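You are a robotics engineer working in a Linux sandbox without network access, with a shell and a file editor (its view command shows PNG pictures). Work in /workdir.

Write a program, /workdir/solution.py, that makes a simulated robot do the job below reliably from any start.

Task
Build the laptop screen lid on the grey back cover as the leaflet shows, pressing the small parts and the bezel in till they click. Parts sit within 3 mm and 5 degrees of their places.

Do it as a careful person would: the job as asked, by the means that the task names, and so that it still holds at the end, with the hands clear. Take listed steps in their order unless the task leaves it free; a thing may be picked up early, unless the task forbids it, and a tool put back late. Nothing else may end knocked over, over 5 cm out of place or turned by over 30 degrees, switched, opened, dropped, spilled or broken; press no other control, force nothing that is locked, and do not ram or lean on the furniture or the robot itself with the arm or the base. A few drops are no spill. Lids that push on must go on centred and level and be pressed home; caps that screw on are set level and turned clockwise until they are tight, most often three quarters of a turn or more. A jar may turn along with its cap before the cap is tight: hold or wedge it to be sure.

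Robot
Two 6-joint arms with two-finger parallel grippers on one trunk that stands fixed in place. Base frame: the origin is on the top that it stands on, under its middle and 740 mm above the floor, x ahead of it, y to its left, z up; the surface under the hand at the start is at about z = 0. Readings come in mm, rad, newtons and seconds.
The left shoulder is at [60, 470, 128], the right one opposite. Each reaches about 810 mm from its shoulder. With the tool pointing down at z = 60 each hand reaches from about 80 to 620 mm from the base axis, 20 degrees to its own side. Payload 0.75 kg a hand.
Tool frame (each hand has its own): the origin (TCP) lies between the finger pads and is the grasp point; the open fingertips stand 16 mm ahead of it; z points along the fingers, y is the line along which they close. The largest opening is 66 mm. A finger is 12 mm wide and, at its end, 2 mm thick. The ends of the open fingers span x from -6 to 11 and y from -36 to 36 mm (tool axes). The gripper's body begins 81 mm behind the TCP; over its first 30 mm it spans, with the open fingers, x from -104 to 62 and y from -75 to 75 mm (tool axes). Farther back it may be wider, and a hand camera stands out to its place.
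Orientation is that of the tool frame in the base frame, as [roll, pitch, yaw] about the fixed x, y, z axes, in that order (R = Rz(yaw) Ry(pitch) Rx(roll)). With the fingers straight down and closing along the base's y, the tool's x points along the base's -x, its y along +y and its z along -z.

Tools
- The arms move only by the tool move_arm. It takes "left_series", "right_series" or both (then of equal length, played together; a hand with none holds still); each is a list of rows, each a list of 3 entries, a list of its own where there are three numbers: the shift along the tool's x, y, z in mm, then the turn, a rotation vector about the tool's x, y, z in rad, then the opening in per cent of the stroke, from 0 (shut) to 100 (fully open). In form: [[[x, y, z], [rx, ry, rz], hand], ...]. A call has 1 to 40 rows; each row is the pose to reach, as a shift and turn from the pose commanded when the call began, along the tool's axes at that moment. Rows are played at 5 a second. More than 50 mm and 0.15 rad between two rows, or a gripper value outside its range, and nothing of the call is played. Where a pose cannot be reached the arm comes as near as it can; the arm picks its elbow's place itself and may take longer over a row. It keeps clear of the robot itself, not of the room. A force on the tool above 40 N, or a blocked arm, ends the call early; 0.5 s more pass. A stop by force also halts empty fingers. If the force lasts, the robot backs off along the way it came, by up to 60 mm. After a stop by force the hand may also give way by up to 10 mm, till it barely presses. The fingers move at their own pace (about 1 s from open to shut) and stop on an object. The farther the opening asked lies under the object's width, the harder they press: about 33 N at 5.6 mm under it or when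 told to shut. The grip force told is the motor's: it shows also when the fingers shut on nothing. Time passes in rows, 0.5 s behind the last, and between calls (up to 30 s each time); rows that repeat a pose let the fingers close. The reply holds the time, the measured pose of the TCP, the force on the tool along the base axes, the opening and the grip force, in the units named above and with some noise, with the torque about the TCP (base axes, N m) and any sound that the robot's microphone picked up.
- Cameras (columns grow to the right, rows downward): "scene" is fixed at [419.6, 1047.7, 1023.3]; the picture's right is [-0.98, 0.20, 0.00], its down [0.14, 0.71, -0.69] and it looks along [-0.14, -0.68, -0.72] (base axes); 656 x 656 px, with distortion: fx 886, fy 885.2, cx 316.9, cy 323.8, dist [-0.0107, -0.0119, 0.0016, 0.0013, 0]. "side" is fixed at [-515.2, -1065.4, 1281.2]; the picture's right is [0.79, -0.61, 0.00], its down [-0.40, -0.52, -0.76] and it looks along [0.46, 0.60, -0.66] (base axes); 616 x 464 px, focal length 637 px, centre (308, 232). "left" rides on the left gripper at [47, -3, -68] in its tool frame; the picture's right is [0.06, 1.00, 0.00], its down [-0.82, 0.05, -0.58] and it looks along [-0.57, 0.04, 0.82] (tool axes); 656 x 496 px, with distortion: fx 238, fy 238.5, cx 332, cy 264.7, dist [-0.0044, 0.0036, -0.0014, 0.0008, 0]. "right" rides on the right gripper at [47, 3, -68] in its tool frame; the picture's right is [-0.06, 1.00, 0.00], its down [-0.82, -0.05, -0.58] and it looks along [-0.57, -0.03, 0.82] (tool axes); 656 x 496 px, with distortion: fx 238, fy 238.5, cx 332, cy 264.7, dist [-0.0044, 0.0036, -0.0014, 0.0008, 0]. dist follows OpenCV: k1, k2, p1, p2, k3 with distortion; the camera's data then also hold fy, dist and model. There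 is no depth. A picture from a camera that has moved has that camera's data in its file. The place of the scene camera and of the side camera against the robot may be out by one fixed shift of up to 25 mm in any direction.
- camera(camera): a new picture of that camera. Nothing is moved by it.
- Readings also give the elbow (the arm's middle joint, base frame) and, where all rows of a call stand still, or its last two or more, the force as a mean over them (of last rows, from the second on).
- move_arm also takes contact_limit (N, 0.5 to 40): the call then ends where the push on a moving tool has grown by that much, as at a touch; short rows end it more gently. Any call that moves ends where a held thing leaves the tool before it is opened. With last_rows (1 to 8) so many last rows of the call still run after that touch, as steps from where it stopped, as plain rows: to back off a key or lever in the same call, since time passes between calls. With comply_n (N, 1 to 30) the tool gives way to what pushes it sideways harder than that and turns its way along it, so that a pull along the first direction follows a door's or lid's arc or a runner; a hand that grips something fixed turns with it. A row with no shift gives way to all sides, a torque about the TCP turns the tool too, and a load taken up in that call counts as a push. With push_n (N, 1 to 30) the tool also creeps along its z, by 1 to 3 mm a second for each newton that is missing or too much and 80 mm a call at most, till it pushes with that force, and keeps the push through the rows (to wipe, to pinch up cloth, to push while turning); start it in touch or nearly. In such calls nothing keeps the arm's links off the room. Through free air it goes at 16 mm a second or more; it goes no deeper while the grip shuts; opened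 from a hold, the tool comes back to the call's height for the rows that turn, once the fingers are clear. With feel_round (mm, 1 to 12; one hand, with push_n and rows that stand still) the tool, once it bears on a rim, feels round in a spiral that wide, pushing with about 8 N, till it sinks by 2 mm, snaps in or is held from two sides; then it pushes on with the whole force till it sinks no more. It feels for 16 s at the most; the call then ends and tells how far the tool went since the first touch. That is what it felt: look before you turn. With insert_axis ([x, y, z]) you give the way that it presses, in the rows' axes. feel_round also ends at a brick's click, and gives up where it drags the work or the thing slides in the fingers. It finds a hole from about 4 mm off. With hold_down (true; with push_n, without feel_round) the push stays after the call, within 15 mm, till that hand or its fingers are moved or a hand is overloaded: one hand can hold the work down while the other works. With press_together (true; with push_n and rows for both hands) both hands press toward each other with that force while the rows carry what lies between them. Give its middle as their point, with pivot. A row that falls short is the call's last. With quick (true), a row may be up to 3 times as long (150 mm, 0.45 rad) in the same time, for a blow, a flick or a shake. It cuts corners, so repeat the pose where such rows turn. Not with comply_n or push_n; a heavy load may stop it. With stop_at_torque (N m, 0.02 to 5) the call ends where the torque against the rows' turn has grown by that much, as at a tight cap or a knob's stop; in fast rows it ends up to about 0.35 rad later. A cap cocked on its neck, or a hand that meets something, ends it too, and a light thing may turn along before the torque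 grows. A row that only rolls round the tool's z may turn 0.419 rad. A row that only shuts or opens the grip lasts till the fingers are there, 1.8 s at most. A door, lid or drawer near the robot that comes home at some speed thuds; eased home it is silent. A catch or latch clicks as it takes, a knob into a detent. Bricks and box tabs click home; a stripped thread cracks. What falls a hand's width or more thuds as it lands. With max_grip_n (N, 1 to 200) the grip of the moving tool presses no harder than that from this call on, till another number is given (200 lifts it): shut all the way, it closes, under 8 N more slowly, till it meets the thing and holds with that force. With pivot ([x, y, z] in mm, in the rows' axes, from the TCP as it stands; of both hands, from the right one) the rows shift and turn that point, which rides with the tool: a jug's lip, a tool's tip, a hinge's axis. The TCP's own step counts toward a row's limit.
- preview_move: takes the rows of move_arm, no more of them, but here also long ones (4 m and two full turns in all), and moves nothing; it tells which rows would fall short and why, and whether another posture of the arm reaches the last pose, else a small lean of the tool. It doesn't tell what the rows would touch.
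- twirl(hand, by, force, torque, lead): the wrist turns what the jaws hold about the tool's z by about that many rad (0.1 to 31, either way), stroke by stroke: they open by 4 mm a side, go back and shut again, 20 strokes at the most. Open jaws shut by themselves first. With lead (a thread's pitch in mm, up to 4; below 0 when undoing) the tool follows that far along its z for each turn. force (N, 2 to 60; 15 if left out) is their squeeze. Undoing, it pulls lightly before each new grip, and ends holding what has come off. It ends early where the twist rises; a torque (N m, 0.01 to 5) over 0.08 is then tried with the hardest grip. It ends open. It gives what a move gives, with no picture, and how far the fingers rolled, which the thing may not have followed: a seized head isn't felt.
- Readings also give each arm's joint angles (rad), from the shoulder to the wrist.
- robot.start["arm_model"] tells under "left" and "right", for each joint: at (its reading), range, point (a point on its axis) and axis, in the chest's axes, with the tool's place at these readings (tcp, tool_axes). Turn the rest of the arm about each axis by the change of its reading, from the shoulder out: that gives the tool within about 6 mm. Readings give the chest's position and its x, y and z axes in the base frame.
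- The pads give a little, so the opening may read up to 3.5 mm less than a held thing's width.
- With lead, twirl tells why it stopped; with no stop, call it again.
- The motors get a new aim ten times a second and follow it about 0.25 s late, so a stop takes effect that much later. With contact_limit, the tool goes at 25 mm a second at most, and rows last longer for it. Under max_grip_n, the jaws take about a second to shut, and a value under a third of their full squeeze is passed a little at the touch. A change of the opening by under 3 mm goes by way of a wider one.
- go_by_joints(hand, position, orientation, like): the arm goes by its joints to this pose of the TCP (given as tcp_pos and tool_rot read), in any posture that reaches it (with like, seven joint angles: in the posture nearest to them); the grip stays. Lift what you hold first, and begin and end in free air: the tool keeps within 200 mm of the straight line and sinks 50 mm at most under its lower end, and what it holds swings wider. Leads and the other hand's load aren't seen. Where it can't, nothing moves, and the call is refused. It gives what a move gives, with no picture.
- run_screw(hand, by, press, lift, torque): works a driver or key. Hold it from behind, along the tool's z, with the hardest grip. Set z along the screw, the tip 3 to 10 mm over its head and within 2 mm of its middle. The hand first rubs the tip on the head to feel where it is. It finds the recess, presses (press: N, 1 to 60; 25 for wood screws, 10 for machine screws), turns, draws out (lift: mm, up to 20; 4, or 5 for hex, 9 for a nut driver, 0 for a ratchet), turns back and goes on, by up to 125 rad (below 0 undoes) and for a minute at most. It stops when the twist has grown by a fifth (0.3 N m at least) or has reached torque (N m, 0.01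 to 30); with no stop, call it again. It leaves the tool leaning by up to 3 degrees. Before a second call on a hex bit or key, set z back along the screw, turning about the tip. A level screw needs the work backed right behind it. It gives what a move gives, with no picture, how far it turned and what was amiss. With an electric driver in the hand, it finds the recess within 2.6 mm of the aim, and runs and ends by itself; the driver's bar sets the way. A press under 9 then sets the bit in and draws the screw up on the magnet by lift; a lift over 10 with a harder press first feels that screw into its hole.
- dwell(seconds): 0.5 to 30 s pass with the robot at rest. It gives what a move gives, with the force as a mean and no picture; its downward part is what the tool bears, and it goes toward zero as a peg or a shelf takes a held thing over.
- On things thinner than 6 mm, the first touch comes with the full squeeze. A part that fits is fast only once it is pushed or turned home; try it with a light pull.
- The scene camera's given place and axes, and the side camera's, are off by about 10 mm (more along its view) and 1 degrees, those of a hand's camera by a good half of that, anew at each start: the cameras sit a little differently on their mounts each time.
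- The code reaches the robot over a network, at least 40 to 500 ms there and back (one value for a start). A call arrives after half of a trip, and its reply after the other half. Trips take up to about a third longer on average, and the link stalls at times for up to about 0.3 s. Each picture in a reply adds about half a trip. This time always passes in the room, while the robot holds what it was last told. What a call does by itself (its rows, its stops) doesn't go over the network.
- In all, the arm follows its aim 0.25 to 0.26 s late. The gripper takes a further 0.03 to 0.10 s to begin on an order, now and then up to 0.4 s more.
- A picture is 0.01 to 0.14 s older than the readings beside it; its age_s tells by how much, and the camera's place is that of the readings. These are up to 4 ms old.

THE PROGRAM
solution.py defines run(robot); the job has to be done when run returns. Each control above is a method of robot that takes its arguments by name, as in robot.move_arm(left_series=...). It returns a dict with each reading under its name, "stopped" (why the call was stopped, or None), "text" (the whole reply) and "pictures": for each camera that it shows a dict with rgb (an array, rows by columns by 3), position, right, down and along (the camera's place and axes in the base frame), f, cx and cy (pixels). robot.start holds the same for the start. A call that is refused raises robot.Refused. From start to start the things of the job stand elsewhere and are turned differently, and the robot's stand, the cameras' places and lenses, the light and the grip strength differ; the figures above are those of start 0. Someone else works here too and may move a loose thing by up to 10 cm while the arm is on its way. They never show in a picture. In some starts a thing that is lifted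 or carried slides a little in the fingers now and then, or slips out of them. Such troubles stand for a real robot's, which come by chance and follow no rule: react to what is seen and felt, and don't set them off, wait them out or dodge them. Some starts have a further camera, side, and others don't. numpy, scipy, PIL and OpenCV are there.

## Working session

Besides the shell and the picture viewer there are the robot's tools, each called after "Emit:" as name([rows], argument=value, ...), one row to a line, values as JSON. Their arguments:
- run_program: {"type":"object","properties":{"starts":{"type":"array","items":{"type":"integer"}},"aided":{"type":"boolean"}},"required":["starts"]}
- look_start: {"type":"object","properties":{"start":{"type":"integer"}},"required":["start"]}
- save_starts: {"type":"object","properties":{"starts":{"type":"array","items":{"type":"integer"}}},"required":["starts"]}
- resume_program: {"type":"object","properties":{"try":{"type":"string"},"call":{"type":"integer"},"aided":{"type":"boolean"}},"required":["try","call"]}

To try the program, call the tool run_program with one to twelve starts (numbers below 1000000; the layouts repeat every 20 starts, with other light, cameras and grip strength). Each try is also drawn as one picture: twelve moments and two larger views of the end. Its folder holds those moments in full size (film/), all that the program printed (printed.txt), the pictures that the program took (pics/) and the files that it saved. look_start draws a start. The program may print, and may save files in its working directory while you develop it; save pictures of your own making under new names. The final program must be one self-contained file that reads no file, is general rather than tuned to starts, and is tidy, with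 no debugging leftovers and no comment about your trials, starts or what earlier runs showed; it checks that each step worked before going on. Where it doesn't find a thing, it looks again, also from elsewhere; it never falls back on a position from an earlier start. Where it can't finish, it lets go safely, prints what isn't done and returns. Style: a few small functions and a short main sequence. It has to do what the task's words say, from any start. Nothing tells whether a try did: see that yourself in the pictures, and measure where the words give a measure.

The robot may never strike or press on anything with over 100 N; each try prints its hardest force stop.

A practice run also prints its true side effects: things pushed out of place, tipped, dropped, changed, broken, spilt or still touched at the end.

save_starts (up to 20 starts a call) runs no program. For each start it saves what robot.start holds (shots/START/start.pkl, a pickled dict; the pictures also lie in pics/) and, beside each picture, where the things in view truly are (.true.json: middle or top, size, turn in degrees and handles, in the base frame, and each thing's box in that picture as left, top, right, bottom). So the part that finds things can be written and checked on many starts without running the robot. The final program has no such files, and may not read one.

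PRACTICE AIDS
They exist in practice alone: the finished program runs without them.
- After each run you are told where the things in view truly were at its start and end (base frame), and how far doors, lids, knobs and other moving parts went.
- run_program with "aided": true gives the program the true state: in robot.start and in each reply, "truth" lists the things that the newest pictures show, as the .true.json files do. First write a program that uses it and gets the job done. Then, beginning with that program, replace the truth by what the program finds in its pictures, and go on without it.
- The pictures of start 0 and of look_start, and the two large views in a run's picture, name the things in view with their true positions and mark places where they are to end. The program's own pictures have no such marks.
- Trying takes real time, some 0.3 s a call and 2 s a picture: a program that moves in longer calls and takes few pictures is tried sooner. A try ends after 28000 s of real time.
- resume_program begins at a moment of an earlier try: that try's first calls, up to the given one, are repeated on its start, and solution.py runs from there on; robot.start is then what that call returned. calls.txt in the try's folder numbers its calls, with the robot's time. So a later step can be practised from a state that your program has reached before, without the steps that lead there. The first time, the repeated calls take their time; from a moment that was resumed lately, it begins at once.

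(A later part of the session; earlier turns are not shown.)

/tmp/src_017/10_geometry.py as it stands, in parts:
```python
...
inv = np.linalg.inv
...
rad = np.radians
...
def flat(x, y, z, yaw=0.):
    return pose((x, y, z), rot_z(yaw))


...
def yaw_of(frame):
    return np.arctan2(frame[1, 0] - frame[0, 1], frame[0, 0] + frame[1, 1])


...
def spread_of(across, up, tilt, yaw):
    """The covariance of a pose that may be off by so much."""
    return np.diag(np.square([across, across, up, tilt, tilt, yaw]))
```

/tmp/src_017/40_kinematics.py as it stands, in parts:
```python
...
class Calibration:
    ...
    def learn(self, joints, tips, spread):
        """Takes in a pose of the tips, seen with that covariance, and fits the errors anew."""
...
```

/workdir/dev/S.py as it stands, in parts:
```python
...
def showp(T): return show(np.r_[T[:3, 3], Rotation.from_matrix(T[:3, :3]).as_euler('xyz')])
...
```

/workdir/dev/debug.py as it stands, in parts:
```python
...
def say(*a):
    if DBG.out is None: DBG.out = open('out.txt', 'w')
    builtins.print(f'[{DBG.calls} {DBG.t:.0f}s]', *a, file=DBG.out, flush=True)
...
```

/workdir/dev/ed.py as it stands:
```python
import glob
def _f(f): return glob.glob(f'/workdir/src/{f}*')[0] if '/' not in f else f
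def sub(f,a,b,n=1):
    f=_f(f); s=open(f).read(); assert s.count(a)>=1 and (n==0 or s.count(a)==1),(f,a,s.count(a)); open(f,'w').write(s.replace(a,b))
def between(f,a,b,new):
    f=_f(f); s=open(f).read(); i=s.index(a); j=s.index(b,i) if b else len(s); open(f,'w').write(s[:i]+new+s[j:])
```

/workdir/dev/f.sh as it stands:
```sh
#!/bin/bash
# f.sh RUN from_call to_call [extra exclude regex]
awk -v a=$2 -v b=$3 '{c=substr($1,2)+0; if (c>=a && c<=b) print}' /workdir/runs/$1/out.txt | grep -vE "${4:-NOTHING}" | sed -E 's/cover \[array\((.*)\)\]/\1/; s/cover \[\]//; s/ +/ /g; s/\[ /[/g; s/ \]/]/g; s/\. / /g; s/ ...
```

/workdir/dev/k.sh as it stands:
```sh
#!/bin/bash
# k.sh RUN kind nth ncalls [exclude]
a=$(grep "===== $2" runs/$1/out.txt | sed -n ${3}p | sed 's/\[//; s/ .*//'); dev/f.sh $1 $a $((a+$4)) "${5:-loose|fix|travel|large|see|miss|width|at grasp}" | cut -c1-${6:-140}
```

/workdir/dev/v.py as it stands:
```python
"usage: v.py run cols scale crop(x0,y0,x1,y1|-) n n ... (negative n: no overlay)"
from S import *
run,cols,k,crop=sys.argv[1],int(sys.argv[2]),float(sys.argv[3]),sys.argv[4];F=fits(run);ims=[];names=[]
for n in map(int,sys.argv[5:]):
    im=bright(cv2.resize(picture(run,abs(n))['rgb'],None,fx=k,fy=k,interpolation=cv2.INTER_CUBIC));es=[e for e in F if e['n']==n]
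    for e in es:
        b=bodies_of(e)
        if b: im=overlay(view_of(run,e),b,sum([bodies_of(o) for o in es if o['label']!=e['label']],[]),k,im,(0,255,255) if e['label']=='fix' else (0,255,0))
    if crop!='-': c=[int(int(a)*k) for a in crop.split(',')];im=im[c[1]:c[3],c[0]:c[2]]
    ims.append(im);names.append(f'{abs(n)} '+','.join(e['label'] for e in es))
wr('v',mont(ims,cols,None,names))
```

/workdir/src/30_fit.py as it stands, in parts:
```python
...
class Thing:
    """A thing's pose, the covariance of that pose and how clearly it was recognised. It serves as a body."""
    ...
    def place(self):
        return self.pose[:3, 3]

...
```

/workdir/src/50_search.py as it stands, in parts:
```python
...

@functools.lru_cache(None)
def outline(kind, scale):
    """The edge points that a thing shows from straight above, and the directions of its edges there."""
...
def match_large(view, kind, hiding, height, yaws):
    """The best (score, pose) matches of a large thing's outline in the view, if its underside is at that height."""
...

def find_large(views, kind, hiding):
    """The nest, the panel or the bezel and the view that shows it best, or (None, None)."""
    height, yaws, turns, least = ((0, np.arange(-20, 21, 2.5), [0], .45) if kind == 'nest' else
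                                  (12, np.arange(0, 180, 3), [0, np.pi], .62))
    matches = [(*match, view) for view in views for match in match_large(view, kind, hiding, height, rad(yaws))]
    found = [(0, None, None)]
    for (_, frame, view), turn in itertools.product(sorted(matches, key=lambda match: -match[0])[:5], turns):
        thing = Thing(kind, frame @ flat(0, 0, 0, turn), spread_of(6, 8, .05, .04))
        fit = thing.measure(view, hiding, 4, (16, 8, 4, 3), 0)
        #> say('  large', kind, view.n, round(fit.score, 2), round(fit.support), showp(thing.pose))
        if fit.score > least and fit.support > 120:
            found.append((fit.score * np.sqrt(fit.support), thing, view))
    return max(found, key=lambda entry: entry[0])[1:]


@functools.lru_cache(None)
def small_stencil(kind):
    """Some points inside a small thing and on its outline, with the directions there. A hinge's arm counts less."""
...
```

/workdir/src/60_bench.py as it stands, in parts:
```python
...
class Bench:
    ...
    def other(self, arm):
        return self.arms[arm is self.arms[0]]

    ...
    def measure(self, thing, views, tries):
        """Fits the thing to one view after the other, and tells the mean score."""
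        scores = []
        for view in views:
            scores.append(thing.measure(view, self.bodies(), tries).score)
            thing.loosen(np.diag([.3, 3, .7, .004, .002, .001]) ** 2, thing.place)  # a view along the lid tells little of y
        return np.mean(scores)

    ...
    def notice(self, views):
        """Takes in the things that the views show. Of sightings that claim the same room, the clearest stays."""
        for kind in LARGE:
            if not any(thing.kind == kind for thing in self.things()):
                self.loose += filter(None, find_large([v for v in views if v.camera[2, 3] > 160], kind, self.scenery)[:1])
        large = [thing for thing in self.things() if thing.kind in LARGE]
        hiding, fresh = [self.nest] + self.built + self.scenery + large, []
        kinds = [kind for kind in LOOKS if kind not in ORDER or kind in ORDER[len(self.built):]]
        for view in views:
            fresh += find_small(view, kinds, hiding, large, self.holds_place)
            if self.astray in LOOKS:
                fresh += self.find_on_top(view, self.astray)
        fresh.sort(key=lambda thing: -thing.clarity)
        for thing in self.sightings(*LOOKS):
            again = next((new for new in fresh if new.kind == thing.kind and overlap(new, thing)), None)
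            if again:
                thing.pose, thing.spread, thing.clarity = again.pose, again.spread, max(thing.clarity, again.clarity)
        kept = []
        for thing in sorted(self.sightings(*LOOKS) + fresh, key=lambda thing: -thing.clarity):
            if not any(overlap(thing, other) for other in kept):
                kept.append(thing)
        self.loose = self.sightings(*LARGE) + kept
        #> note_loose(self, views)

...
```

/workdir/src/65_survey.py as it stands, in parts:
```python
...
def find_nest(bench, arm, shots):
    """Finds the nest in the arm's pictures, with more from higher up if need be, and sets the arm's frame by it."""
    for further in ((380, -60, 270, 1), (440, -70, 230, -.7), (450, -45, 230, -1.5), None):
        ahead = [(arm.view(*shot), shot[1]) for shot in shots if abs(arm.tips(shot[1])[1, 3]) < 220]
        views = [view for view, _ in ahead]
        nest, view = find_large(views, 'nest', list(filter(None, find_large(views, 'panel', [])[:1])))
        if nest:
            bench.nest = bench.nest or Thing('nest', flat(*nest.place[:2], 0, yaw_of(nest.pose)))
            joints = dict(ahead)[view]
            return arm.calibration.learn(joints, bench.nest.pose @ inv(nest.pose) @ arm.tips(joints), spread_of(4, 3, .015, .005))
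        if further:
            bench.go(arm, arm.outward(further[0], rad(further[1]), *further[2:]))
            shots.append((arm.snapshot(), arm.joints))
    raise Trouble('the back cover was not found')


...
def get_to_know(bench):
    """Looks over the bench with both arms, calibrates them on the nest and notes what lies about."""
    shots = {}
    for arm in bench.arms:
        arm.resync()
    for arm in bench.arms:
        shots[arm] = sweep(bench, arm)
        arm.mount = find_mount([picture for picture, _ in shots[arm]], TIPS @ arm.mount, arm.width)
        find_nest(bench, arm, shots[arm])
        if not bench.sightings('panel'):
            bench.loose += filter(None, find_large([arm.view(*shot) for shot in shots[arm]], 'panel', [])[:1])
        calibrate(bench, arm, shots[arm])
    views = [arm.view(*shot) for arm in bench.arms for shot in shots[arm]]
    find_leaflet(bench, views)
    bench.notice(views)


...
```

View /workdir/view/v.png

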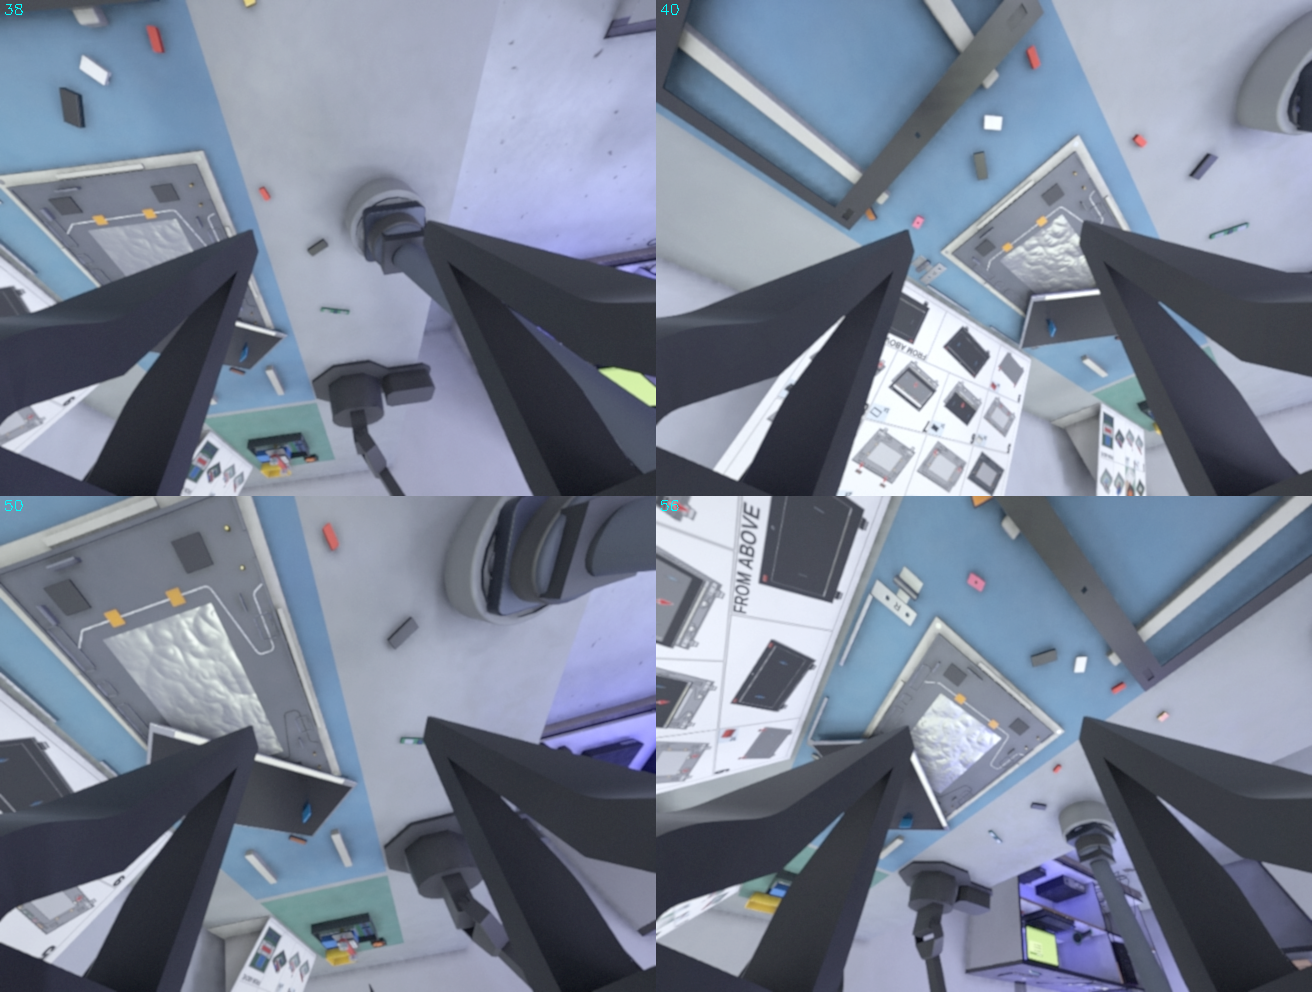

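```bash
cd /workdir && python3 - <<'E'
import sys; sys.path.insert(0,'dev')
from ed import *
between('50','def find_large(','@functools.lru_cache(None)\ndef small_stencil','''def find_large(views, kind, hiding):
    """The clearest sighting of the nest, the panel or the bezel, as {thing: view}. It is empty if there is none."""
    height, yaws, turns, least = ((0, np.arange(-20, 21, 2.5), [0], .45) if kind == 'nest' else
                                  (12, np.arange(0, 180, 3), [0, np.pi], .62))
    matches = [(*match, view) for view in views for match in match_large(view, kind, hiding, height, rad(yaws))]
    found = {}
    for (_, frame, view), turn in itertools.product(sorted(matches, key=lambda match: -match[0])[:5], turns):
        thing = Thing(kind, frame @ flat(0, 0, 0, turn), spread_of(6, 8, .05, .04))
        fit = thing.measure(view, hiding, 4, (16, 8, 4, 3), 0)
        #> say('  large', kind, view.n, round(fit.score, 2), round(fit.support), showp(thing.pose))
        thing.clarity = (fit.score - least + .1) * np.sqrt(fit.support)
        if fit.score > least and fit.support > 120 and all(thing.clarity > other.clarity for other in found):
            found = {thing: view}
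    return found


''')
sub('60',"self.loose += filter(None, find_large([v for v in views if v.camera[2, 3] > 160], kind, self.scenery)[:1])",
"self.loose += find_large([view for view in views if view.camera[2, 3] > 160], kind, self.scenery)")
between('65',"        ahead = [(arm.view(*shot)","        if further:","""        ahead = {arm.view(picture, joints): joints for picture, joints in shots if abs(arm.tips(joints)[1, 3]) < 220}
        found = {**find_large(ahead, 'nest', []), **find_large(ahead, 'nest', find_large(ahead, 'panel', []))}
        if found:
            nest = max(found, key=lambda thing: thing.clarity)
            bench.nest = bench.nest or Thing('nest', flat(*nest.place[:2], 0, yaw_of(nest.pose)))
            joints = ahead[found[nest]]
            tips = bench.nest.pose @ inv(nest.pose) @ arm.tips(joints)
            return arm.calibration.learn(joints, tips, spread_of(4, 3, .015, .005))
""")
sub('65',"bench.loose += filter(None, find_large([arm.view(*shot) for shot in shots[arm]], 'panel', [])[:1])","bench.loose += find_large([arm.view(*shot) for shot in shots[arm]], 'panel', [])")
E
grep -n "find_large" src/*.py dev/*.py | grep -v "^dev/exp" | cut -c1-150; dev/k.sh 019_start63 cap 1 95 "loose|travel|large|width|at grasp" 170
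```

```text
src/50_search.py:84:def find_large(views, kind, hiding):
src/60_bench.py:118:                self.loose += find_large([view for view in views if view.camera[2, 3] > 160], kind, self.scenery)
src/65_survey.py:26:        found = {**find_large(ahead, 'nest', []), **find_large(ahead, 'nest', find_large(ahead, 'panel', []))}
src/65_survey.py:74:            bench.loose += find_large([arm.view(*shot) for shot in shots[arm]], 'panel', [])
dev/cal.py:8:            panel,_=find_large(vs,'panel',[],12,rad(np.arange(0,180,3)),.7)
dev/cal.py:9:        nest,v=find_large([v for v in vs if abs(v.camera[1,3])<200],'nest',[(SHAPES['panel'],panel)],0,rad(np.arange(-15,16,2.5)),.3)
dev/cal.py:13:        if side=='left': panel,_=find_large(r.views(None,side),'panel',[],12,yaw_of(panel)+rad(np.arange(-6,7,2)),.7)
dev/t.py:5:    bez,_=find_large([v for v in vs if v.camera[1,3]<-150],'bezel',known,12,rad(np.arange(75,106,3)),.65);known.append((SHAPES['bezel'],bez
[429] TRUE bezel [1 1 9 0 0 0] tilt 0 [9.0, 18.0] est-true [-1.4 -0.9 1.9] [1., 1]
[429] ===== cap
[429] == move cap left 1.5 grasp [0 0 4.6 0 0 0] from [441.7 104.4 -0.1 -0 -0 98.6] to [241.6 6.2 12 0 0 1.9]
[432] fix left 432 0.39/164 [0.7 -3.8 -1.1 0.1 -0.3 -1.3]
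[432] see cap 432 0.90/47 [0 -0 0 -0 0 -0.1] [93.2 203.4 0.1 0 0 96.2]
[437] fix left 437 0.49/119 [0.6 -1 2.4 0.1 0 -0.1]
[437] see cap 437 0.90/62 [-0.8 0.3 0 -0 0 -0.1] [92.4 203.8 0.2 0 0 96.1]
[442] fix left 442 0.39/144 [1.3 -3.1 -0.5 0.1 -0.3 -1.5]
[442] see cap 442 0.86/45 [0.1 -0.5 -0 -0 -0 0.1] [94.6 200.9 32.1 -0.5 0.9 96.2]
[442] TRUE cap [95 202 31 0 0 96] tilt 1 [31.0, 39.0] est-true [-0.4 -1.1 1.1] [1., 1]
[444] fix left 444 0.57/671 [-1.5 -1.1 0.6 0.2 0.3 0.2]
[444] see cap 444 0.62/31 [-0.1 0.1 -0 -0 -0 -0] [-112.2 111.8 37.4 0.3 0.2 -0]
[444] TRUE cap [-110 113 36 0 0 0] tilt 0 [36.0, 44.0] est-true [-2.1 -1.3 1.4] [1., 1]
[447] fix left 447 0.53/596 [-0.3 -0.1 0.5 -0.1 0.2 0.1]
[447] miss [0 1.1 -7 0.6 -0.5 -0.3]
[447] TRUE cap [-108 112 22 0 0 0] tilt 1 [22.0, 30.0] est-true [-2.3 -1.1 2.5] [1., 1]
[448] press 0 [-0.3 -0.8 7.9 0 0.8 0.3] [-4.6, 6.3, 10.4] 29.1
[448] TOUCH cap [-0.3 -0.8 7.9 0 0.8 0.3]
[449] press 2 [-0.3 -1.3 7.9 0.2 1 0.3] [-1.6, 3.2, 13.0] 29.1
[450] press 4 [-0.2 -1.3 7.9 0.1 1 0.3] [-1.9, 3.0, 10.0] 29.1
[455] fix left 455 0.61/693 [0 1 0.9 -0.5 0.1 -0.4]
[455] see cap 455 0.27/10 [4.5 -1.7 0.7 0.2 -0.4 7] [-110.2 112 12.7 0 0 0]
[455] SITS cap 0.32 [0 0 0.7 0 0 0]
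[455] TRUE cap [-108 110 17 0 0 0] tilt 6 [17.0, 27.0] est-true [-2.2 2 -4.3] [1., 0]
[457] fix left 457 0.56/621 [-1.1 -0.5 1 -0.1 0.6 0.3]
[459] poke [-110.2 112 20] 0 [0.5 -0.9 7.3 -0.6 -0.2 -0.1] [-1.3, 2.3, 9.5]
[460] poke [-110.2 112 20] 2 [0.5 -1 7.5 -0.7 -0.1 -0] [-1.7, 2.4, 5.7]
[461] poke [-110.2 112 20] 4 [0.8 -1.5 7.2 -0.8 -0.1 0] [0.8, -2.1, 8.4]
[462] poke [-110.2 112 20] 7 [0.7 -1.6 7 -0.8 -0 0] [-1.4, 1.9, 16.3]
[464] TRUE cap [-108 110 17 0 0 0] tilt 5 [17.0, 26.0] est-true [-2.2 2 -4.3] [1., 0]
[466] fix left 466 0.56/629 [-1.3 -0.1 0.3 0.1 0.4 0.2]
[469] poke [-110.2 119.5 20] 0 [1.2 -2.2 6.5 -1.6 0.5 -0.1] [-1.6, 3.2, 8.3]
[470] poke [-110.2 119.5 20] 2 [1.2 -2.3 6.5 -1.6 0.6 0.2] [-2.0, 2.7, 7.1]
[471] poke [-110.2 119.5 20] 4 [1.7 -3.7 6.4 -1.8 0.6 0.2] [1.1, -0.8, 10.6]
[472] poke [-110.2 119.5 20] 7 [1.6 -3.8 6.2 -1.8 0.7 0.2] [0.2, 1.6, 17.4]
[474] TRUE cap [-108 108 17 0 0 0] tilt 5 [17.0, 26.0] est-true [-2.2 4 -4.3] [1., 0]
[476] fix left 476 0.54/615 [-1.3 -0.2 0.5 -0.1 0.6 0.2]
[478] poke [-110.2 104.5 20] 0 [0.5 -1.4 6.5 -0.6 -0.2 0] [-2.1, 4.8, 6.9]
[479] poke [-110.2 104.5 20] 2 [0.6 -1.7 6.5 -0.7 -0 0.1] [0.4, -1.0, 9.5]
[480] poke [-110.2 104.5 20] 4 [0.6 -1.8 6.5 -0.8 -0.1 0.1] [0.2, 0.2, 8.8]
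[481] poke [-110.2 104.5 20] 7 [0.8 -2.2 6.5 -0.8 -0.1 0.1] [-1.6, 4.5, 13.8]
[483] TRUE cap [-108 107 17 0 0 0] tilt 5 [17.0, 26.0] est-true [-2.2 5 -4.3] [1., 0]
[483] PRINT the cap did not click
[483] == move cap left 4.2 grasp [1.6 -0 6.6 0 30 180] from [241.6 6.2 12.7 0 0 1.9] to [241.6 6.2 12 0 0 1.9]
[485] fix left 485 0.62/656 [-1 2.1 -1 0.6 0.2 0]
[485] see cap 485 0.50/22 [2.1 -5.3 0.8 0.3 0.2 0.3] [-108.2 106.7 13.5 0.3 0.1 0.3]
[489] fix left 489 0.71/354 [0.9 -1.1 -0.3 -0.3 0.8 0]
[489] see cap 489 0.89/42 [-0.6 0 0.5 -0.1 -0.1 0.2] [-108.8 106.7 14 0.2 0.1 0.5]
[493] fix left 493 0.76/480 [0.5 -0 -0.3 -0.2 -0.3 -0.1]
[493] see cap 493 0.63/30 [0.1 -0 0 -0 -0 0.1] [-108.8 105.9 41 -0.2 -0 0.4]
[493] TRUE cap [-108 106 45 0 0 1] tilt 4 [45.0, 53.0] est-true [-0.9 -0.1 -4] [1., 0]
[495] fix left 495 0.75/447 [0.3 -1 -0.7 -0.2 0.1 -0.3]
[495] see cap 495 0.65/31 [0.1 -0 0 -0 -0 0] [-108.1 113.3 37 0 0.2 0.3]
[495] TRUE cap [-107 113 40 0 0 1] tilt 4 [40.0, 49.0] est-true [-1.2 0.3 -3.1] [1., 0]
[499] fix left 499 0.72/389 [-0.2 1.7 -0.6 0 0.4 0.5]
[499] miss [0.3 -0.1 -6.4 0.8 -0.3 -0.4]
[499] TRUE cap [-109 112 27 0 0 1] tilt 4 [27.0, 36.0] est-true [-1.5 0.1 -3.1] [1., 0]
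[501] fix left 501 0.72/394 [-0 0.2 0 0 0.3 -0.1]
[501] miss [-0 1.2 -4.2 1.2 -0.5 0]
[501] TRUE cap [-109 110 25 0 0 0] tilt 4 [25.0, 34.0] est-true [-1.2 0.8 -3.3] [1., 0]
[502] press 0 [-0.9 1.2 -0.6 -0.3 0.9 -0.2] [0.0, 0.9, 1.6] 29.2
[502] TOUCH cap [-0.9 1.2 -0.6 -0.3 0.9 -0.2]
[503] press 2 [-0.7 0.7 -3.3 -0.2 0.8 -0.4] [-0.2, -1.3, 3.9] 29.2
[504] TEXT heard: snap
[504] press 4 [-1 0.5 -3.9 -0 0.8 -0.3] [-1.4, 2.1, 10.3] 29.2
[505] TEXT heard: pop
[509] fix left 509 0.77/470 [0.3 -0.6 0.5 0.2 0.1 0.1]
[509] see cap 509 0.84/45 [0.1 0.2 0.2 -0.3 -1 -0] [-110.2 112 12.7 0 0 0]
[509] SITS cap 0.82 [0 0 0.7 0 0 0]
[509] TRUE cap [-110 112 12 0 0 0] tilt 0 [12.0, 20.0] est-true [-0.2 0 0.7] [1., 0]
[511] fix left 511 0.89/441 [-0.1 0.1 -0.7 -0.1 -0 0.1]
[516] poke [-110.2 112 20] 0 [0.6 -0 0.1 -0 0.1 -0.1] [-1.5, 2.4, 0.6]
[517] poke [-110.2 112 20] 2 [0.7 -0.2 -0.4 -0 0.1 -0.1] [-0.7, -0.2, 5.0]
[518] poke [-110.2 112 20] 4 [1.2 -0.5 -0.9 0.1 0.1 -0.1] [-2.6, 4.9, 10.0]
[519] poke [-110.2 112 20] 7 [1.2 -0.8 -1.1 0.1 0.1 -0.2] [-1.9, 0.7, 17.1]
[521] TRUE cap [-110 111 12 0 0 0] tilt 0 [12.0, 20.0] est-true [-0.2 1 0.7] [1., 0]
[523] fix left 523 0.85/389 [-0.5 0.5 -0.8 -0.2 0 -0]
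```

```bash
cd /workdir && dev/f.sh 019_start63 523 590 "loose|travel|large|width" | cut -c1-150; dev/k.sh 019_start63 bezel 1 62 "loose|travel|large|width|at grasp|miss" 150 | tail -48
```

```text
[523] fix left 523 0.85/389 [-0.5 0.5 -0.8 -0.2 0 -0]
[525] poke [-110.2 119.5 20] 0 [0.8 0.1 -0.5 0.4 0.3 0.3] [-1.4, 2.1, 1.1]
[526] poke [-110.2 119.5 20] 2 [0.8 -0.1 -0.8 0.4 0.2 0.3] [0.1, 2.0, 6.7]
[527] poke [-110.2 119.5 20] 4 [1.2 -1.2 -1 0.4 0.3 0.2] [0.1, -1.3, 11.1]
[528] poke [-110.2 119.5 20] 7 [1.2 -1.2 -1.1 0.4 0.3 0.2] [-1.0, 1.2, 15.4]
[530] TRUE cap [-110 111 12 0 0 0] tilt 0 [12.0, 20.0] est-true [-0.2 1 0.7] [1., 0]
[532] fix left 532 0.84/425 [-0.1 0.9 -0.5 -0.1 0.2 0]
[535] poke [-110.2 104.5 20] 0 [0.5 0.1 0.8 -0.6 -0.1 -0.2] [-1.0, -0.1, 0.7]
[536] poke [-110.2 104.5 20] 2 [0.5 -0 -0.2 -0.5 -0.1 -0.2] [-1.4, 1.7, 5.2]
[537] poke [-110.2 104.5 20] 4 [0.5 -0 -0.3 -0.5 -0.1 -0.2] [-1.4, 4.1, 8.3]
[538] poke [-110.2 104.5 20] 7 [0.6 -0.2 -0.6 -0.5 -0.1 -0.1] [-2.0, 3.8, 16.9]
[540] TRUE cap [-110 111 12 0 0 1] tilt 0 [12.0, 20.0] est-true [-0.2 1 0.7] [1., 0]
[540] PRINT the cap did not click
[540] == move cap right 4.2 grasp [1.6 -0 6.6 0 30 180] from [241.6 6.2 12.7 0 0 1.9] to [241.6 6.2 12 0 0 1.9]
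[543] fix right 543 0.49/486 [0.1 0.4 -1.8 -0.1 -0.1 -0.4]
[543] see cap 543 0.52/23 [1.3 -0.2 0.7 -0 0.1 0.4] [-108.9 111.7 13.4 0 0.1 0.4]
[546] fix right 546 0.58/325 [0.3 0.8 -0.7 -0.2 0.3 0.4]
[546] see cap 546 0.62/38 [-0.1 0.1 0.2 0 -0 -0] [-109 111.8 13.6 0 0 0.4]
[546] at grasp [0.7 -0.8 0.7 -0.1 -0.7 -0.4] bias [0.3 -1.7 3.9 -0.9 -1.5 0.5]
[548] TEXT heard: pop
[549] fix right 549 0.66/537 [-0.1 -0 1.4 -0.4 -0.1 -0.3]
[549] see cap 549 0.80/33 [-0.2 -0 -0.1 0 0 -0.1] [-109.9 112.2 40.9 -0.5 0.2 0.5]
[549] TRUE cap [-110 111 38 0 0 0] tilt 0 [38.0, 46.0] est-true [0.3 1.2 3] 
[551] fix right 551 0.61/492 [0.5 0.7 -0.2 -0.3 0.4 -0.4]
[551] see cap 551 0.81/33 [-0.2 0 -0.1 0 -0 -0.1] [-109.9 111.1 36.3 -0.3 0.5 -0.7]
[551] TRUE cap [-111 110 32 0 0 -1] tilt 1 [32.0, 40.0] est-true [1.3 1.1 4.4] 
[554] fix right 554 0.65/400 [-0 0.2 -0.4 -0.2 0.3 0.3]
[554] miss [-0.2 -1.9 -5.9 -0.2 0.1 -0.1]
[554] TRUE cap [-111 113 20 0 0 0] tilt 1 [20.0, 28.0] est-true [1.1 0.9 3.4] 
[555] TEXT heard: snap
[555] press 0 [0.7 2.6 9 0.1 -0.4 0.4] [-0.2, -1.0, 8.5] 28.9
[555] TOUCH cap [0.7 2.6 9 0.1 -0.4 0.4]
[560] fix right 560 0.60/561 [-0.4 -0.3 0.4 -0.1 -0.3 -0]
[560] see cap 560 0.57/25 [0.7 1.8 0.8 -0.1 -0.1 1.4] [-110.2 112 12.7 0 0 0]
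[560] SITS cap 0.55 [0 0 0.7 0 0 0]
[560] TRUE cap [-110 113 12 0 0 2] tilt 15 [12.0, 27.0] est-true [-0.2 -1 0.7] 
[560] ===== cap
[560] == move cap right 1.5 grasp [0 0 4.6 0 0 0] from [180.3 -106.9 -0 0 0 81.8] to [249.1 -217.7 12 0 0 1.9]
[562] fix right 562 0.61/311 [0.7 -0.4 -0.7 -0.1 0.3 0.1]
[562] see cap 562 0.93/50 [0 -0 0 -0 0 -0.2] [-175 1.7 0 0 0 83.3]
[564] fix right 564 0.56/127 [-0.2 -1.8 0.5 0 -0.4 0]
[564] see cap 564 0.82/58 [0.1 -0.5 -0 0 -0 0.2] [-175 1.2 -0 0 -0 83.5]
[568] at grasp [0.5 -0.4 -0.2 -0.3 -0.3 0.1] bias [0.1 -1.1 -0.2 -0.4 1.7 0.5]
[571] fix right 571 0.64/287 [0.1 -0.9 -0.6 0.4 -0.3 0.2]
[571] see cap 571 0.81/43 [0 -0.2 -0 0 -0 0] [-174.9 0.5 27.2 -0 -0.5 83.6]
[571] TRUE cap [-175 2 28 0 0 83] tilt 0 [28.0, 36.0] est-true [0.1 -1.5 -0.8] 
[573] fix right 573 0.64/531 [-0.4 0.4 -0.4 -0 0 -0.4]
[573] see cap 573 0.64/34 [-0.1 -0 -0 -0 -0 0] [-110.4 -111.3 36.9 0.1 -0.1 -0.2]
[573] TRUE cap [-109 -112 37 0 0 0] tilt 0 [37.0, 45.0] est-true [-1.3 0.7 -0.1] 
[579] fix right 579 0.54/422 [0.1 -0 -0.6 0.1 -0.2 -0]
[579] miss [-1 -2 -5.5 -1.2 0.5 -0.1]
[579] TRUE cap [-108 -111 23 0 0 1] tilt 1 [23.0, 32.0] est-true [-1.1 1 -0] 
[580] TEXT heard: snap
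[580] press 0 [-0.7 -0 -0.7 -0.4 0.4 0] [-0.5, -1.6, 0.8] 29.1
[580] TOUCH cap [-0.7 -0 -0.7 -0.4 0.4 0]
[585] fix right 585 0.65/658 [-0.2 0.2 0.2 -0.2 0.1 0.1]
[585] see cap 585 0.61/35 [-0.8 -0.3 -0.7 -0 -0.2 -0] [-110.2 -112 12.7 0 0 0]
[585] SITS cap 0.42 [0 0 0.7 0 0 0]
[585] TRUE cap [-110 -113 12 0 0 1] tilt 0 [12.0, 20.0] est-true [-0.2 1 0.7] 
[585] ===== bumper
[585] == move bumper left 0.7 grasp [-0 0.5 5.3 0 10 -90] from [360.8 112.5 -0.3 0 -0 24.4] to [441.2 27 14 0 0 -178.1]
[588] fix left 588 0.67/370 [0.9 0.4 0.4 0.3 -0.1 -0.2]
[588] see bumper 588 0.87/28 [-0 0 -0 0 -0 1.3] [13.5 214.9 -0.1 -0 -0 25.1]
[590] fix left 590 0.52/340 [-0.6 0.7 0.3 -0.1 0.1 0.2]
[590] see bumper 590 0.80/34 [-0 -0.4 -0 0 -0 0.7] [13.5 214.6 -0.1 -0 -0 25.8]
[383] fix left 383 0.58/304 [0.2 -1.3 0.4 0.2 0.2 -0.2]
[383] see bezel 382 0.85/197 [0.1 -0.1 -0.2 -0 0 0] [2 -0.6 31.3 -0.5 -0.2 -0.1]
[383] see bezel 383 0.64/194 [-0.6 1.6 0.6 -0 -0.2 0.2] [1.5 1 32 -0.6 -0.4 0.2]
[383] TRUE bezel [2 2 31 0 0 0] tilt 0 [31.0, 42.0] est-true [-0.5 -1 1] [1., 1]
[388] fix right 388 0.78/252 [-0 -0.8 -1.2 -0.1 -0.3 0.1]
[389] fix left 389 0.64/188 [0.2 -0.3 0.9 0.1 0 0.2]
[389] see bezel 388 0.58/132 [-0.5 0.7 -0.8 -0.2 0.5 0.1] [0.5 0.9 15.3 0.2 -0.1 0]
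[389] see bezel 389 0.60/191 [1.2 0.2 1 0.5 0 -0.6] [1.8 1.1 16.3 0.7 -0.1 -0.5]
[389] TRUE bezel [2 2 15 0 0 0] tilt 1 [15.0, 28.0] est-true [-0.2 -0.9 1.3] [1., 1]
[392] fix right 392 0.85/281 [0.1 -0.4 -0.1 0 -0.1 -0.1]
[393] fix left 393 0.62/183 [0.2 -0.2 0.5 0.2 0 -0]
[393] see bezel 392 0.64/143 [-0.3 1.8 -1 -0.7 0.4 0.4] [0.6 2.8 16.1 -0 0.4 0.4]
[393] see bezel 393 0.39/127 [0.2 -1.7 1.1 0.3 -0.3 -0.2] [0.6 2.8 16.1 -0 0.4 0.4]
[393] TRUE bezel [1 2 16 0 0 0] tilt 1 [16.0, 28.0] est-true [-0.4 0.8 0.1] [1., 1]
[397] fix right 397 0.83/261 [-0.2 -0.5 -0 -0.1 -0 0.1]
[398] fix left 398 0.74/217 [-0.1 0.1 0.6 0 -0.1 0.1]
[398] see bezel 397 0.62/140 [-0.3 -0.2 0.4 -0.2 -0.5 -0.2] [0.4 0.2 17.9 0.1 -0.7 -0.1]
[398] see bezel 398 0.61/190 [0.6 -0.6 1.3 0.6 0.1 -0.2] [1 -0.4 19.2 0.7 -0.6 -0.3]
[398] TRUE bezel [1 0 16 0 0 0] tilt 1 [16.0, 31.0] est-true [-0 -0.4 3.2] [1., 1]
[400] fix right 400 0.87/278 [-0.1 0.3 0.2 0.1 -0.3 -0]
[401] fix left 401 0.61/175 [0.2 -0.4 -0.1 0.1 0.1 -0.1]
[401] see bezel 400 0.58/130 [-0.5 1 -1.1 -0.4 0.3 0.1] [0.1 2.7 16.2 0.3 -0.4 0.3]
[401] see bezel 401 0.44/143 [0.4 -1.9 0 0.2 0.2 -0.1] [0.4 0.8 16.3 0.5 -0.1 0.2]
[401] TRUE bezel [1 2 14 0 0 1] tilt 1 [14.0, 28.0] est-true [-0.6 -1.2 2.3] [1., 1]
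[402] press 0 [-0.6 -0.4 1.6 -0.1 0.1 0.1] [-2.5, -5.5, 6.9] 31.5
[402] TOUCH bezel [-0.6 -0.4 1.6 -0.1 0.1 0.1]
[403] press 3 [-0.5 -0.4 1.6 -0.1 0.1 0.1] [-0.6, -1.2, 10.4] 31.5
[408] fix right 408 0.88/316 [-0.4 0.2 -0.2 -0.1 -0.2 0.1]
[409] fix left 409 0.80/213 [-0.6 -0.1 0.7 0.1 -0.3 0.2]
[409] see bezel 408 0.71/268 [-0.8 0.4 1.7 -0.1 -0.7 0.4] [-0.8 0.4 11.5 -0.1 -0.7 0.4]
[409] see bezel 409 0.77/253 [0.4 -0.3 -0.6 0 0.1 -0.1] [-0.4 0.1 10.9 -0 -0.6 0.3]
[409] SITS bezel 0.74 [-0.4 0.1 1.8 -0 -0.6 0.3]
[409] TRUE bezel [0 1 10 0 0 1] tilt 0 [10.0, 20.0] est-true [-0.4 -0.9 0.9] [1., 1]
[412] fix right 412 0.81/152 [-0.3 -4 -2.4 -0.4 0.1 -0.2]
[414] poke [-86 0 18.1] 3 [0.1 0.2 -0.9 -0.2 0.3 0.4] [-0.7, -0.1, 7.7]
[415] poke [-86 0 18.1] 7 [0.1 0.6 -1 -0.2 0.3 0.4] [-1.4, -2.4, 16.3]
[416] poke [-86 0 18.1] 10 [0.3 0.7 -1.2 -0.1 0.4 0.5] [-0.4, -0.6, 18.8]
[417] poke [-86 0 18.1] 13 [0.3 0.7 -1.3 -0.2 0.4 0.5] [-1.4, -3.2, 23.6]
[419] TRUE bezel [0 1 10 0 0 0] tilt 0 [10.0, 20.0] est-true [-0.4 -0.9 0.9] [1., 1]
[421] fix right 421 0.84/226 [0.5 -0.4 -1.1 -0 0.1 0.2]
[424] poke [89 30 18.1] 3 [0.8 0.4 -0.3 0.3 0.7 0.3] [-5.2, -4.8, 6.9]
[425] poke [89 30 18.1] 7 [1 0.6 -0.4 0.3 0.7 0.3] [-3.3, -2.4, 16.5]
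[426] poke [89 30 18.1] 10 [1.1 0.6 -0.6 0.2 0.7 0.3] [-3.9, -3.4, 20.4]
[427] TEXT heard: snap
[427] poke [89 30 18.1] 13 [0.8 0.5 -0.7 0.1 0.9 0.3] [-7.6, -8.2, 27.2]
[429] TRUE bezel [1 1 9 0 0 0] tilt 0 [9.0, 18.0] est-true [-1.4 -0.9 1.9] [1., 1]
[429] ===== cap
[429] == move cap left 1.5 grasp [0 0 4.6 0 0 0] from [441.7 104.4 -0.1 -0 -0 98.6] to [241.6 6.2 12 0 0 1.9]
```

```bash
cd /workdir && python3 dev/v.py 019_start63 2 1.3 - 444 447 455 509
```

```text
(no output)
```

View /workdir/view/v.png

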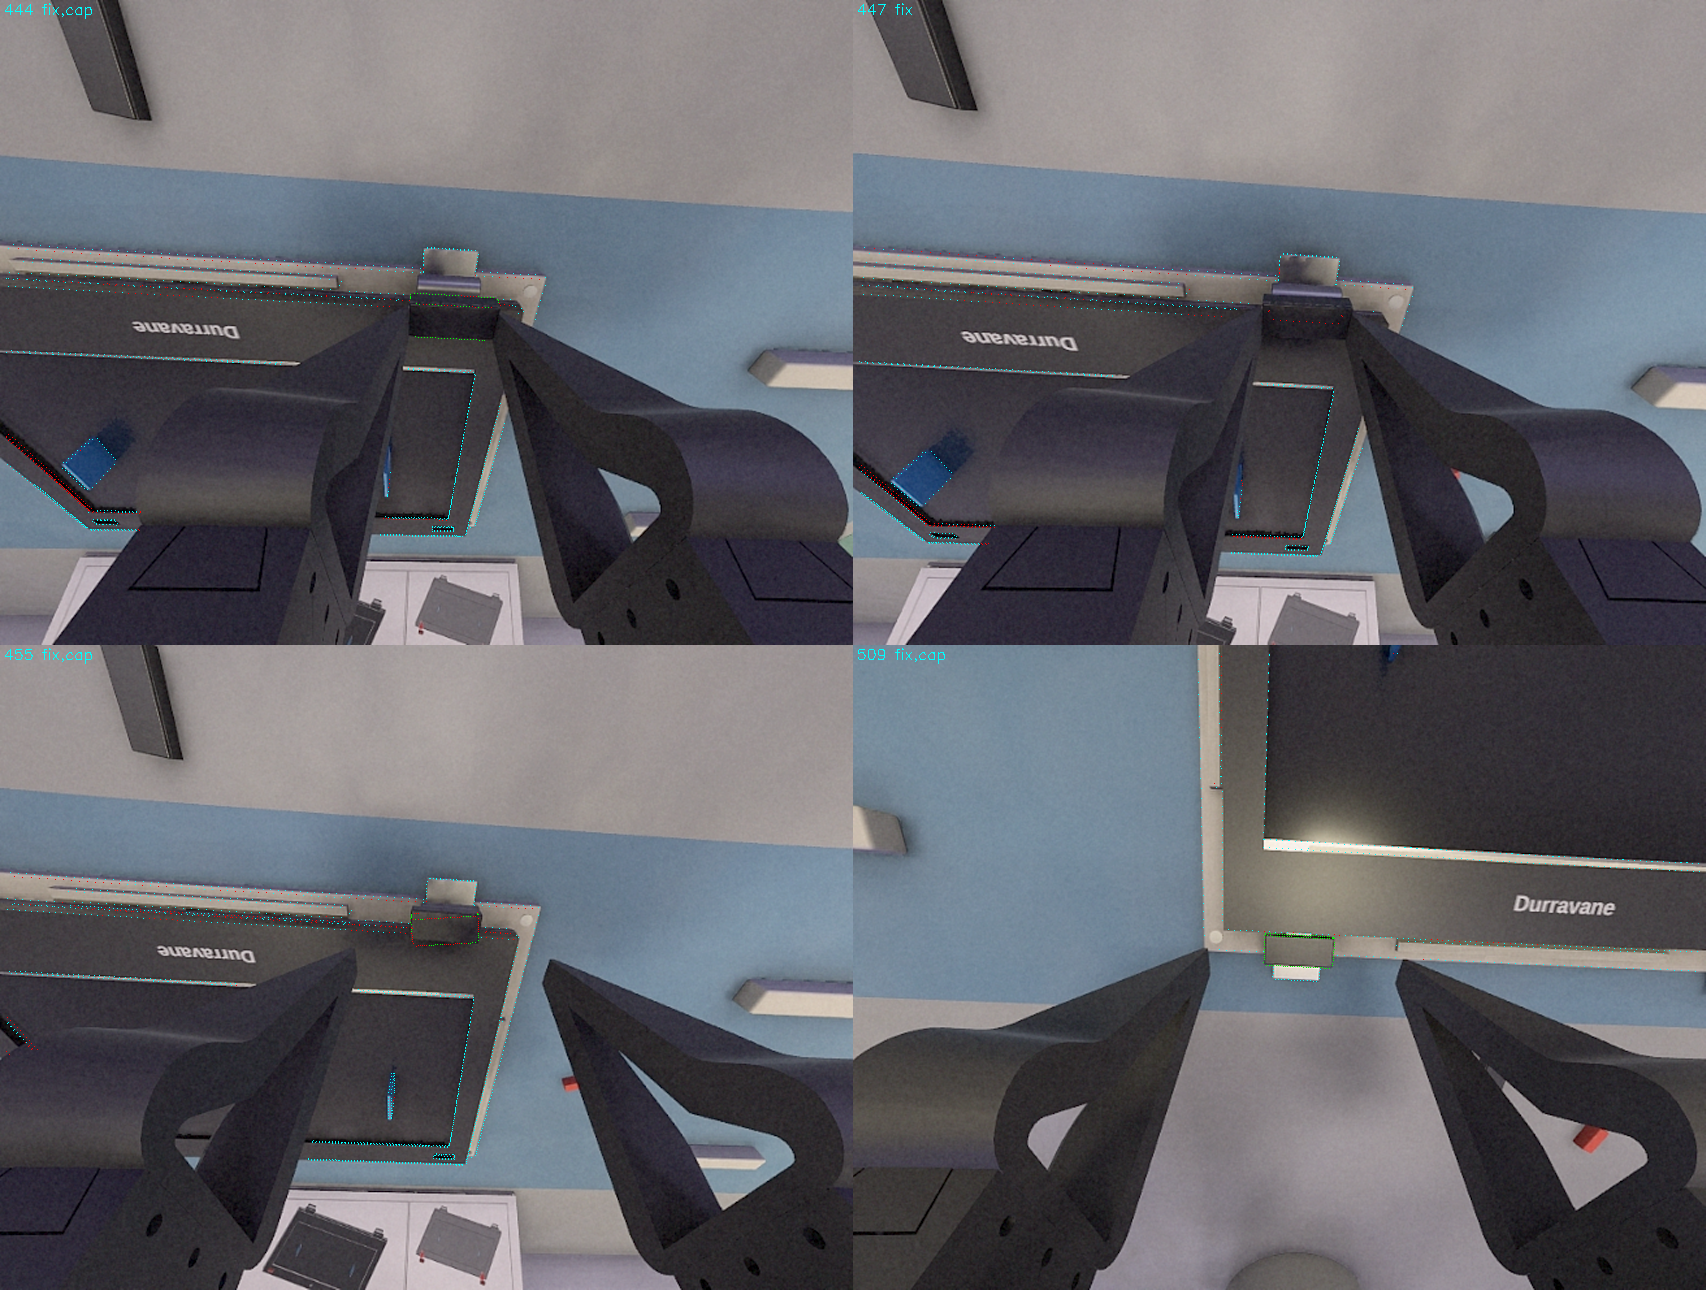

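```bash
cd /workdir && dev/k.sh 019_start68 bumper 2 140 "loose|travel|large|at grasp|fix|poke .* (3|6) " 150
```

```text
[449] TRUE bumper [91 -125 15 0 0 180] tilt 0 [15.0, 22.0] est-true [-1 -1 -0.3] 
[449] ===== bumper
[449] == move bumper left 0.0 grasp [0 0 4.6 0 0 90] from [271.4 215.5 0 0 0 121.2] to [445.9 127.6 14 0 0 -1.1]
[452] see bumper 452 0.90/24 [0 0 -0 -0 0 0.1] [-86.6 212 -0 0 0 122.6]
[455] see bumper 455 0.79/28 [0.1 -0.2 -0 -0 0 -0.2] [-86.5 211.7 -0.1 0 -0 122.4]
[456] width 5.8
[458] see bumper 458 0.72/8 [-0.4 -0.3 -0 0 -0 -0] [-85.4 210.7 29 0 0.6 122.3]
[458] TRUE bumper [-86 210 30 0 0 -57] tilt 1 [30.0, 37.0] est-true [0.6 0.7 -1] 
[461] see bumper 461 0.81/10 [-0 -0.1 -0 0 -0 -0] [91.4 125.4 40.7 -0.2 0.5 -0.2]
[461] TRUE bumper [91 126 42 0 0 180] tilt 1 [42.0, 50.0] est-true [0.4 -0.5 -1.3] 
[465] miss [-0.9 0.9 -6.9 0 0.4 -0.1]
[465] TRUE bumper [90 125 27 0 0 180] tilt 1 [27.0, 34.0] est-true [0.9 0.1 -1.9] 
[466] press 0 [0.7 -0.6 2.5 0.4 -0 0.1] [-1.7, 1.2, 3.7] 5.8
[466] TOUCH bumper [0.7 -0.6 2.5 0.4 -0 0.1]
[467] press 3 [1.5 -1.3 2.4 0.2 -0.1 0.2] [-1.0, 1.8, 8.9] 5.8
[472] see bumper 472 0.90/21 [1.1 -1.1 0.2 0.5 0.1 0.7] [90 126 14.7 0 0 -0]
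[472] SITS bumper 0.88 [0 0 0.7 0 0 0]
[472] TRUE bumper [91 124 18 0 0 -179] tilt 1 [18.0, 26.0] est-true [-1 2 -3.3] 
[476] poke [90 126 22] 0 [0.6 -0.8 4.9 -0.3 -0.8 -0.3] [-1.2, 1.4, 5.3]
[479] poke [90 126 22] 10 [0.7 -0.8 4.2 -0.2 -0.7 -0.1] [-2.2, 1.5, 19.1]
[481] TRUE bumper [91 124 16 0 0 -176] tilt 10 [16.0, 26.0] est-true [-1 2 -1.3] [1., 0]
[485] poke [90 126 22] 0 [1.7 -1.6 4.5 -0.6 -1 0.1] [-1.1, 1.0, 5.6]
[488] poke [90 126 22] 10 [2.4 -2 4.1 -0.6 -0.9 0.3] [-4.2, 3.3, 20.3]
[490] TRUE bumper [91 123 14 0 0 -177] tilt 17 [14.0, 26.0] est-true [-1 3 0.7] [1., 0]
[490] PRINT the bumper did not click
[490] == move bumper left 5.7 grasp [0 0 4.6 0 0 -90] from [445.9 127.6 14.7 0 0 -1.1] to [445.9 127.6 14 0 0 -1.1]
[492] see bumper 492 0.73/21 [0 0.1 0.2 0.2 0 0.5] [90.2 125.9 18.4 0.2 0 3]
[495] see bumper 495 0.68/24 [-0 0.6 -0.2 -0 -0 0.9] [90.1 126.5 18.2 0.1 -0 3.9]
[497] width 5.8
[499] see bumper 499 0.60/6 [-0 -1 0 -0 -0 0] [89.9 124.5 45.4 -0.1 -0.4 3.9]
[499] TRUE bumper [91 123 42 0 0 -177] tilt 18 [42.0, 54.0] est-true [-1.1 2.5 3.4] [1., 0]
[501] see bumper 501 0.29/3 [0 -0.9 0 -0 -0 -0] [88.8 125.6 38.3 0 -0.1 0.1]
[501] see bumper 501 0.34/3 [0 -1.2 -0 -0 -0 -0] [88.8 125.6 38.3 0 -0.1 0.1]
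[501] TRUE bumper [89 123 35 0 0 180] tilt 18 [35.0, 47.0] est-true [-0.2 2.6 3.3] [1., 0]
[505] miss [-0.2 0.7 -6.3 0.5 -0 -0.1]
[505] TRUE bumper [91 122 21 0 0 180] tilt 18 [21.0, 33.0] est-true [-0.8 3.3 3.5] [1., 0]
[506] press 0 [0.2 -1.6 4.2 -0.2 0.2 -0] [-1.5, 1.6, 6.2] 5.8
[506] TOUCH bumper [0.2 -1.6 4.2 -0.2 0.2 -0]
[509] see bumper 509 0.36/4 [-0.1 -0.9 0 -0 0 0.1] [90.5 123.9 37.5 -0.4 -0.5 0]
[509] see bumper 509 0.39/4 [-0.1 -1 0 -0 0 0] [90.5 123.9 37.5 -0.4 -0.5 0]
[509] TRUE bumper [91 121 33 0 0 180] tilt 18 [33.0, 46.0] est-true [-0.5 2.9 4.5] [1., 0]
[515] miss [-0.6 0.4 -4.3 0.4 0.2 -0]
[515] TRUE bumper [91 123 19 0 0 180] tilt 18 [19.0, 31.0] est-true [-0.4 2.6 3.5] [1., 0]
[516] press 0 [-0.1 -0 3.3 0 0.3 0.1] [-5.3, 5.0, 4.9] 5.8
[516] TOUCH bumper [-0.1 -0 3.3 0 0.3 0.1]
[517] press 3 [0.2 -0 3.1 0 0.3 0.1] [-0.3, -0.2, 13.3] 5.8
[522] see bumper 522 0.65/18 [0.1 -1.6 0.2 0.2 0.5 1.8] [90 126 14.7 0 0 -0]
[522] SITS bumper 0.72 [0 0 0.7 0 0 0]
[522] TRUE bumper [91 122 14 0 0 180] tilt 18 [14.0, 26.0] est-true [-1 4 0.7] [1., 0]
[526] poke [90 126 22] 0 [1 -0.7 3.8 -0 -0.5 0.2] [-2.3, 2.3, 5.3]
[529] poke [90 126 22] 10 [1.6 -0.2 3.1 -0.1 -0.5 0.3] [-5.2, 4.0, 21.1]
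[531] TRUE bumper [91 123 14 0 0 -178] tilt 17 [14.0, 26.0] est-true [-1 3 0.7] [1., 0]
[535] poke [90 126 22] 0 [1.5 -1.5 3.8 -0.7 -1 -0.1] [-3.1, 4.4, 4.6]
[538] poke [90 126 22] 10 [2.4 -2.8 3.3 -0.7 -1 -0.1] [-4.0, 3.4, 19.7]
[540] TRUE bumper [91 124 15 0 0 -178] tilt 17 [15.0, 27.0] est-true [-1 2 -0.3] 
[540] PRINT the bumper did not click
[540] == move bumper left 7.2 grasp [0 0 4.6 0 0 90] from [445.9 127.6 14.7 0 0 -1.1] to [445.9 127.6 14 0 0 -1.1]
[542] see bumper 542 0.75/21 [0 -0 -0.2 0.1 -0.2 1.1] [90 123.4 17.7 0.1 -0.3 4]
[545] see bumper 545 0.46/16 [-0.1 0.7 -0.4 -0.1 -0.4 1] [89.8 124.1 17.3 -0.1 -0.6 5]
[549] width 5.8
[551] see bumper 551 0.48/6 [-0 0.7 0 -0 -0 0] [90.9 123.3 43.7 -0.4 -0.7 5.1]
[551] see bumper 551 0.52/6 [-0 0.8 0 -0 -0 0] [90.9 123.4 43.7 -0.4 -0.7 5.1]
[551] TRUE bumper [91 123 42 0 0 -175] tilt 11 [42.0, 53.0] est-true [-0 -0.4 1.7] 
[553] see bumper 553 0.62/8 [0 0.8 0 -0 0 0] [89.7 127.8 36.7 0.4 0.1 0.3]
[553] TRUE bumper [90 127 35 0 0 180] tilt 10 [35.0, 45.0] est-true [-0.3 -0 1.7] 
[558] miss [-1.3 1 -6 0.1 0.3 -0.2]
[558] TRUE bumper [92 125 22 0 0 180] tilt 10 [22.0, 33.0] est-true [-0.6 0 2.2] 
[559] press 0 [0.4 -0.7 1.7 0.4 0.3 0.2] [-4.7, 3.7, 4.4] 5.8
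[559] TOUCH bumper [0.4 -0.7 1.7 0.4 0.3 0.2]
[560] press 3 [0.7 -1 1.4 0.5 0.4 0.2] [-1.6, -0.3, 10.6] 5.8
[565] see bumper 565 0.89/22 [0.1 -0 0.2 0.4 0.2 -2.5] [90 126 14.7 0 0 -0]
[565] SITS bumper 0.86 [0 0 0.7 0 0 0]
[565] TRUE bumper [91 125 16 0 0 178] tilt 0 [16.0, 23.0] est-true [-1 1 -1.3] 
[569] TEXT heard: snap
[569] poke [90 126 22] 0 [0.6 0.3 1.9 -0.1 -0.6 -0.1] [-0.5, 0.2, 3.6]
[571] TRUE bumper [91 126 15 0 0 178] tilt 0 [15.0, 22.0] est-true [-1 0 -0.3] 
[572] END ['snap'] real 1902 cpu 144
```

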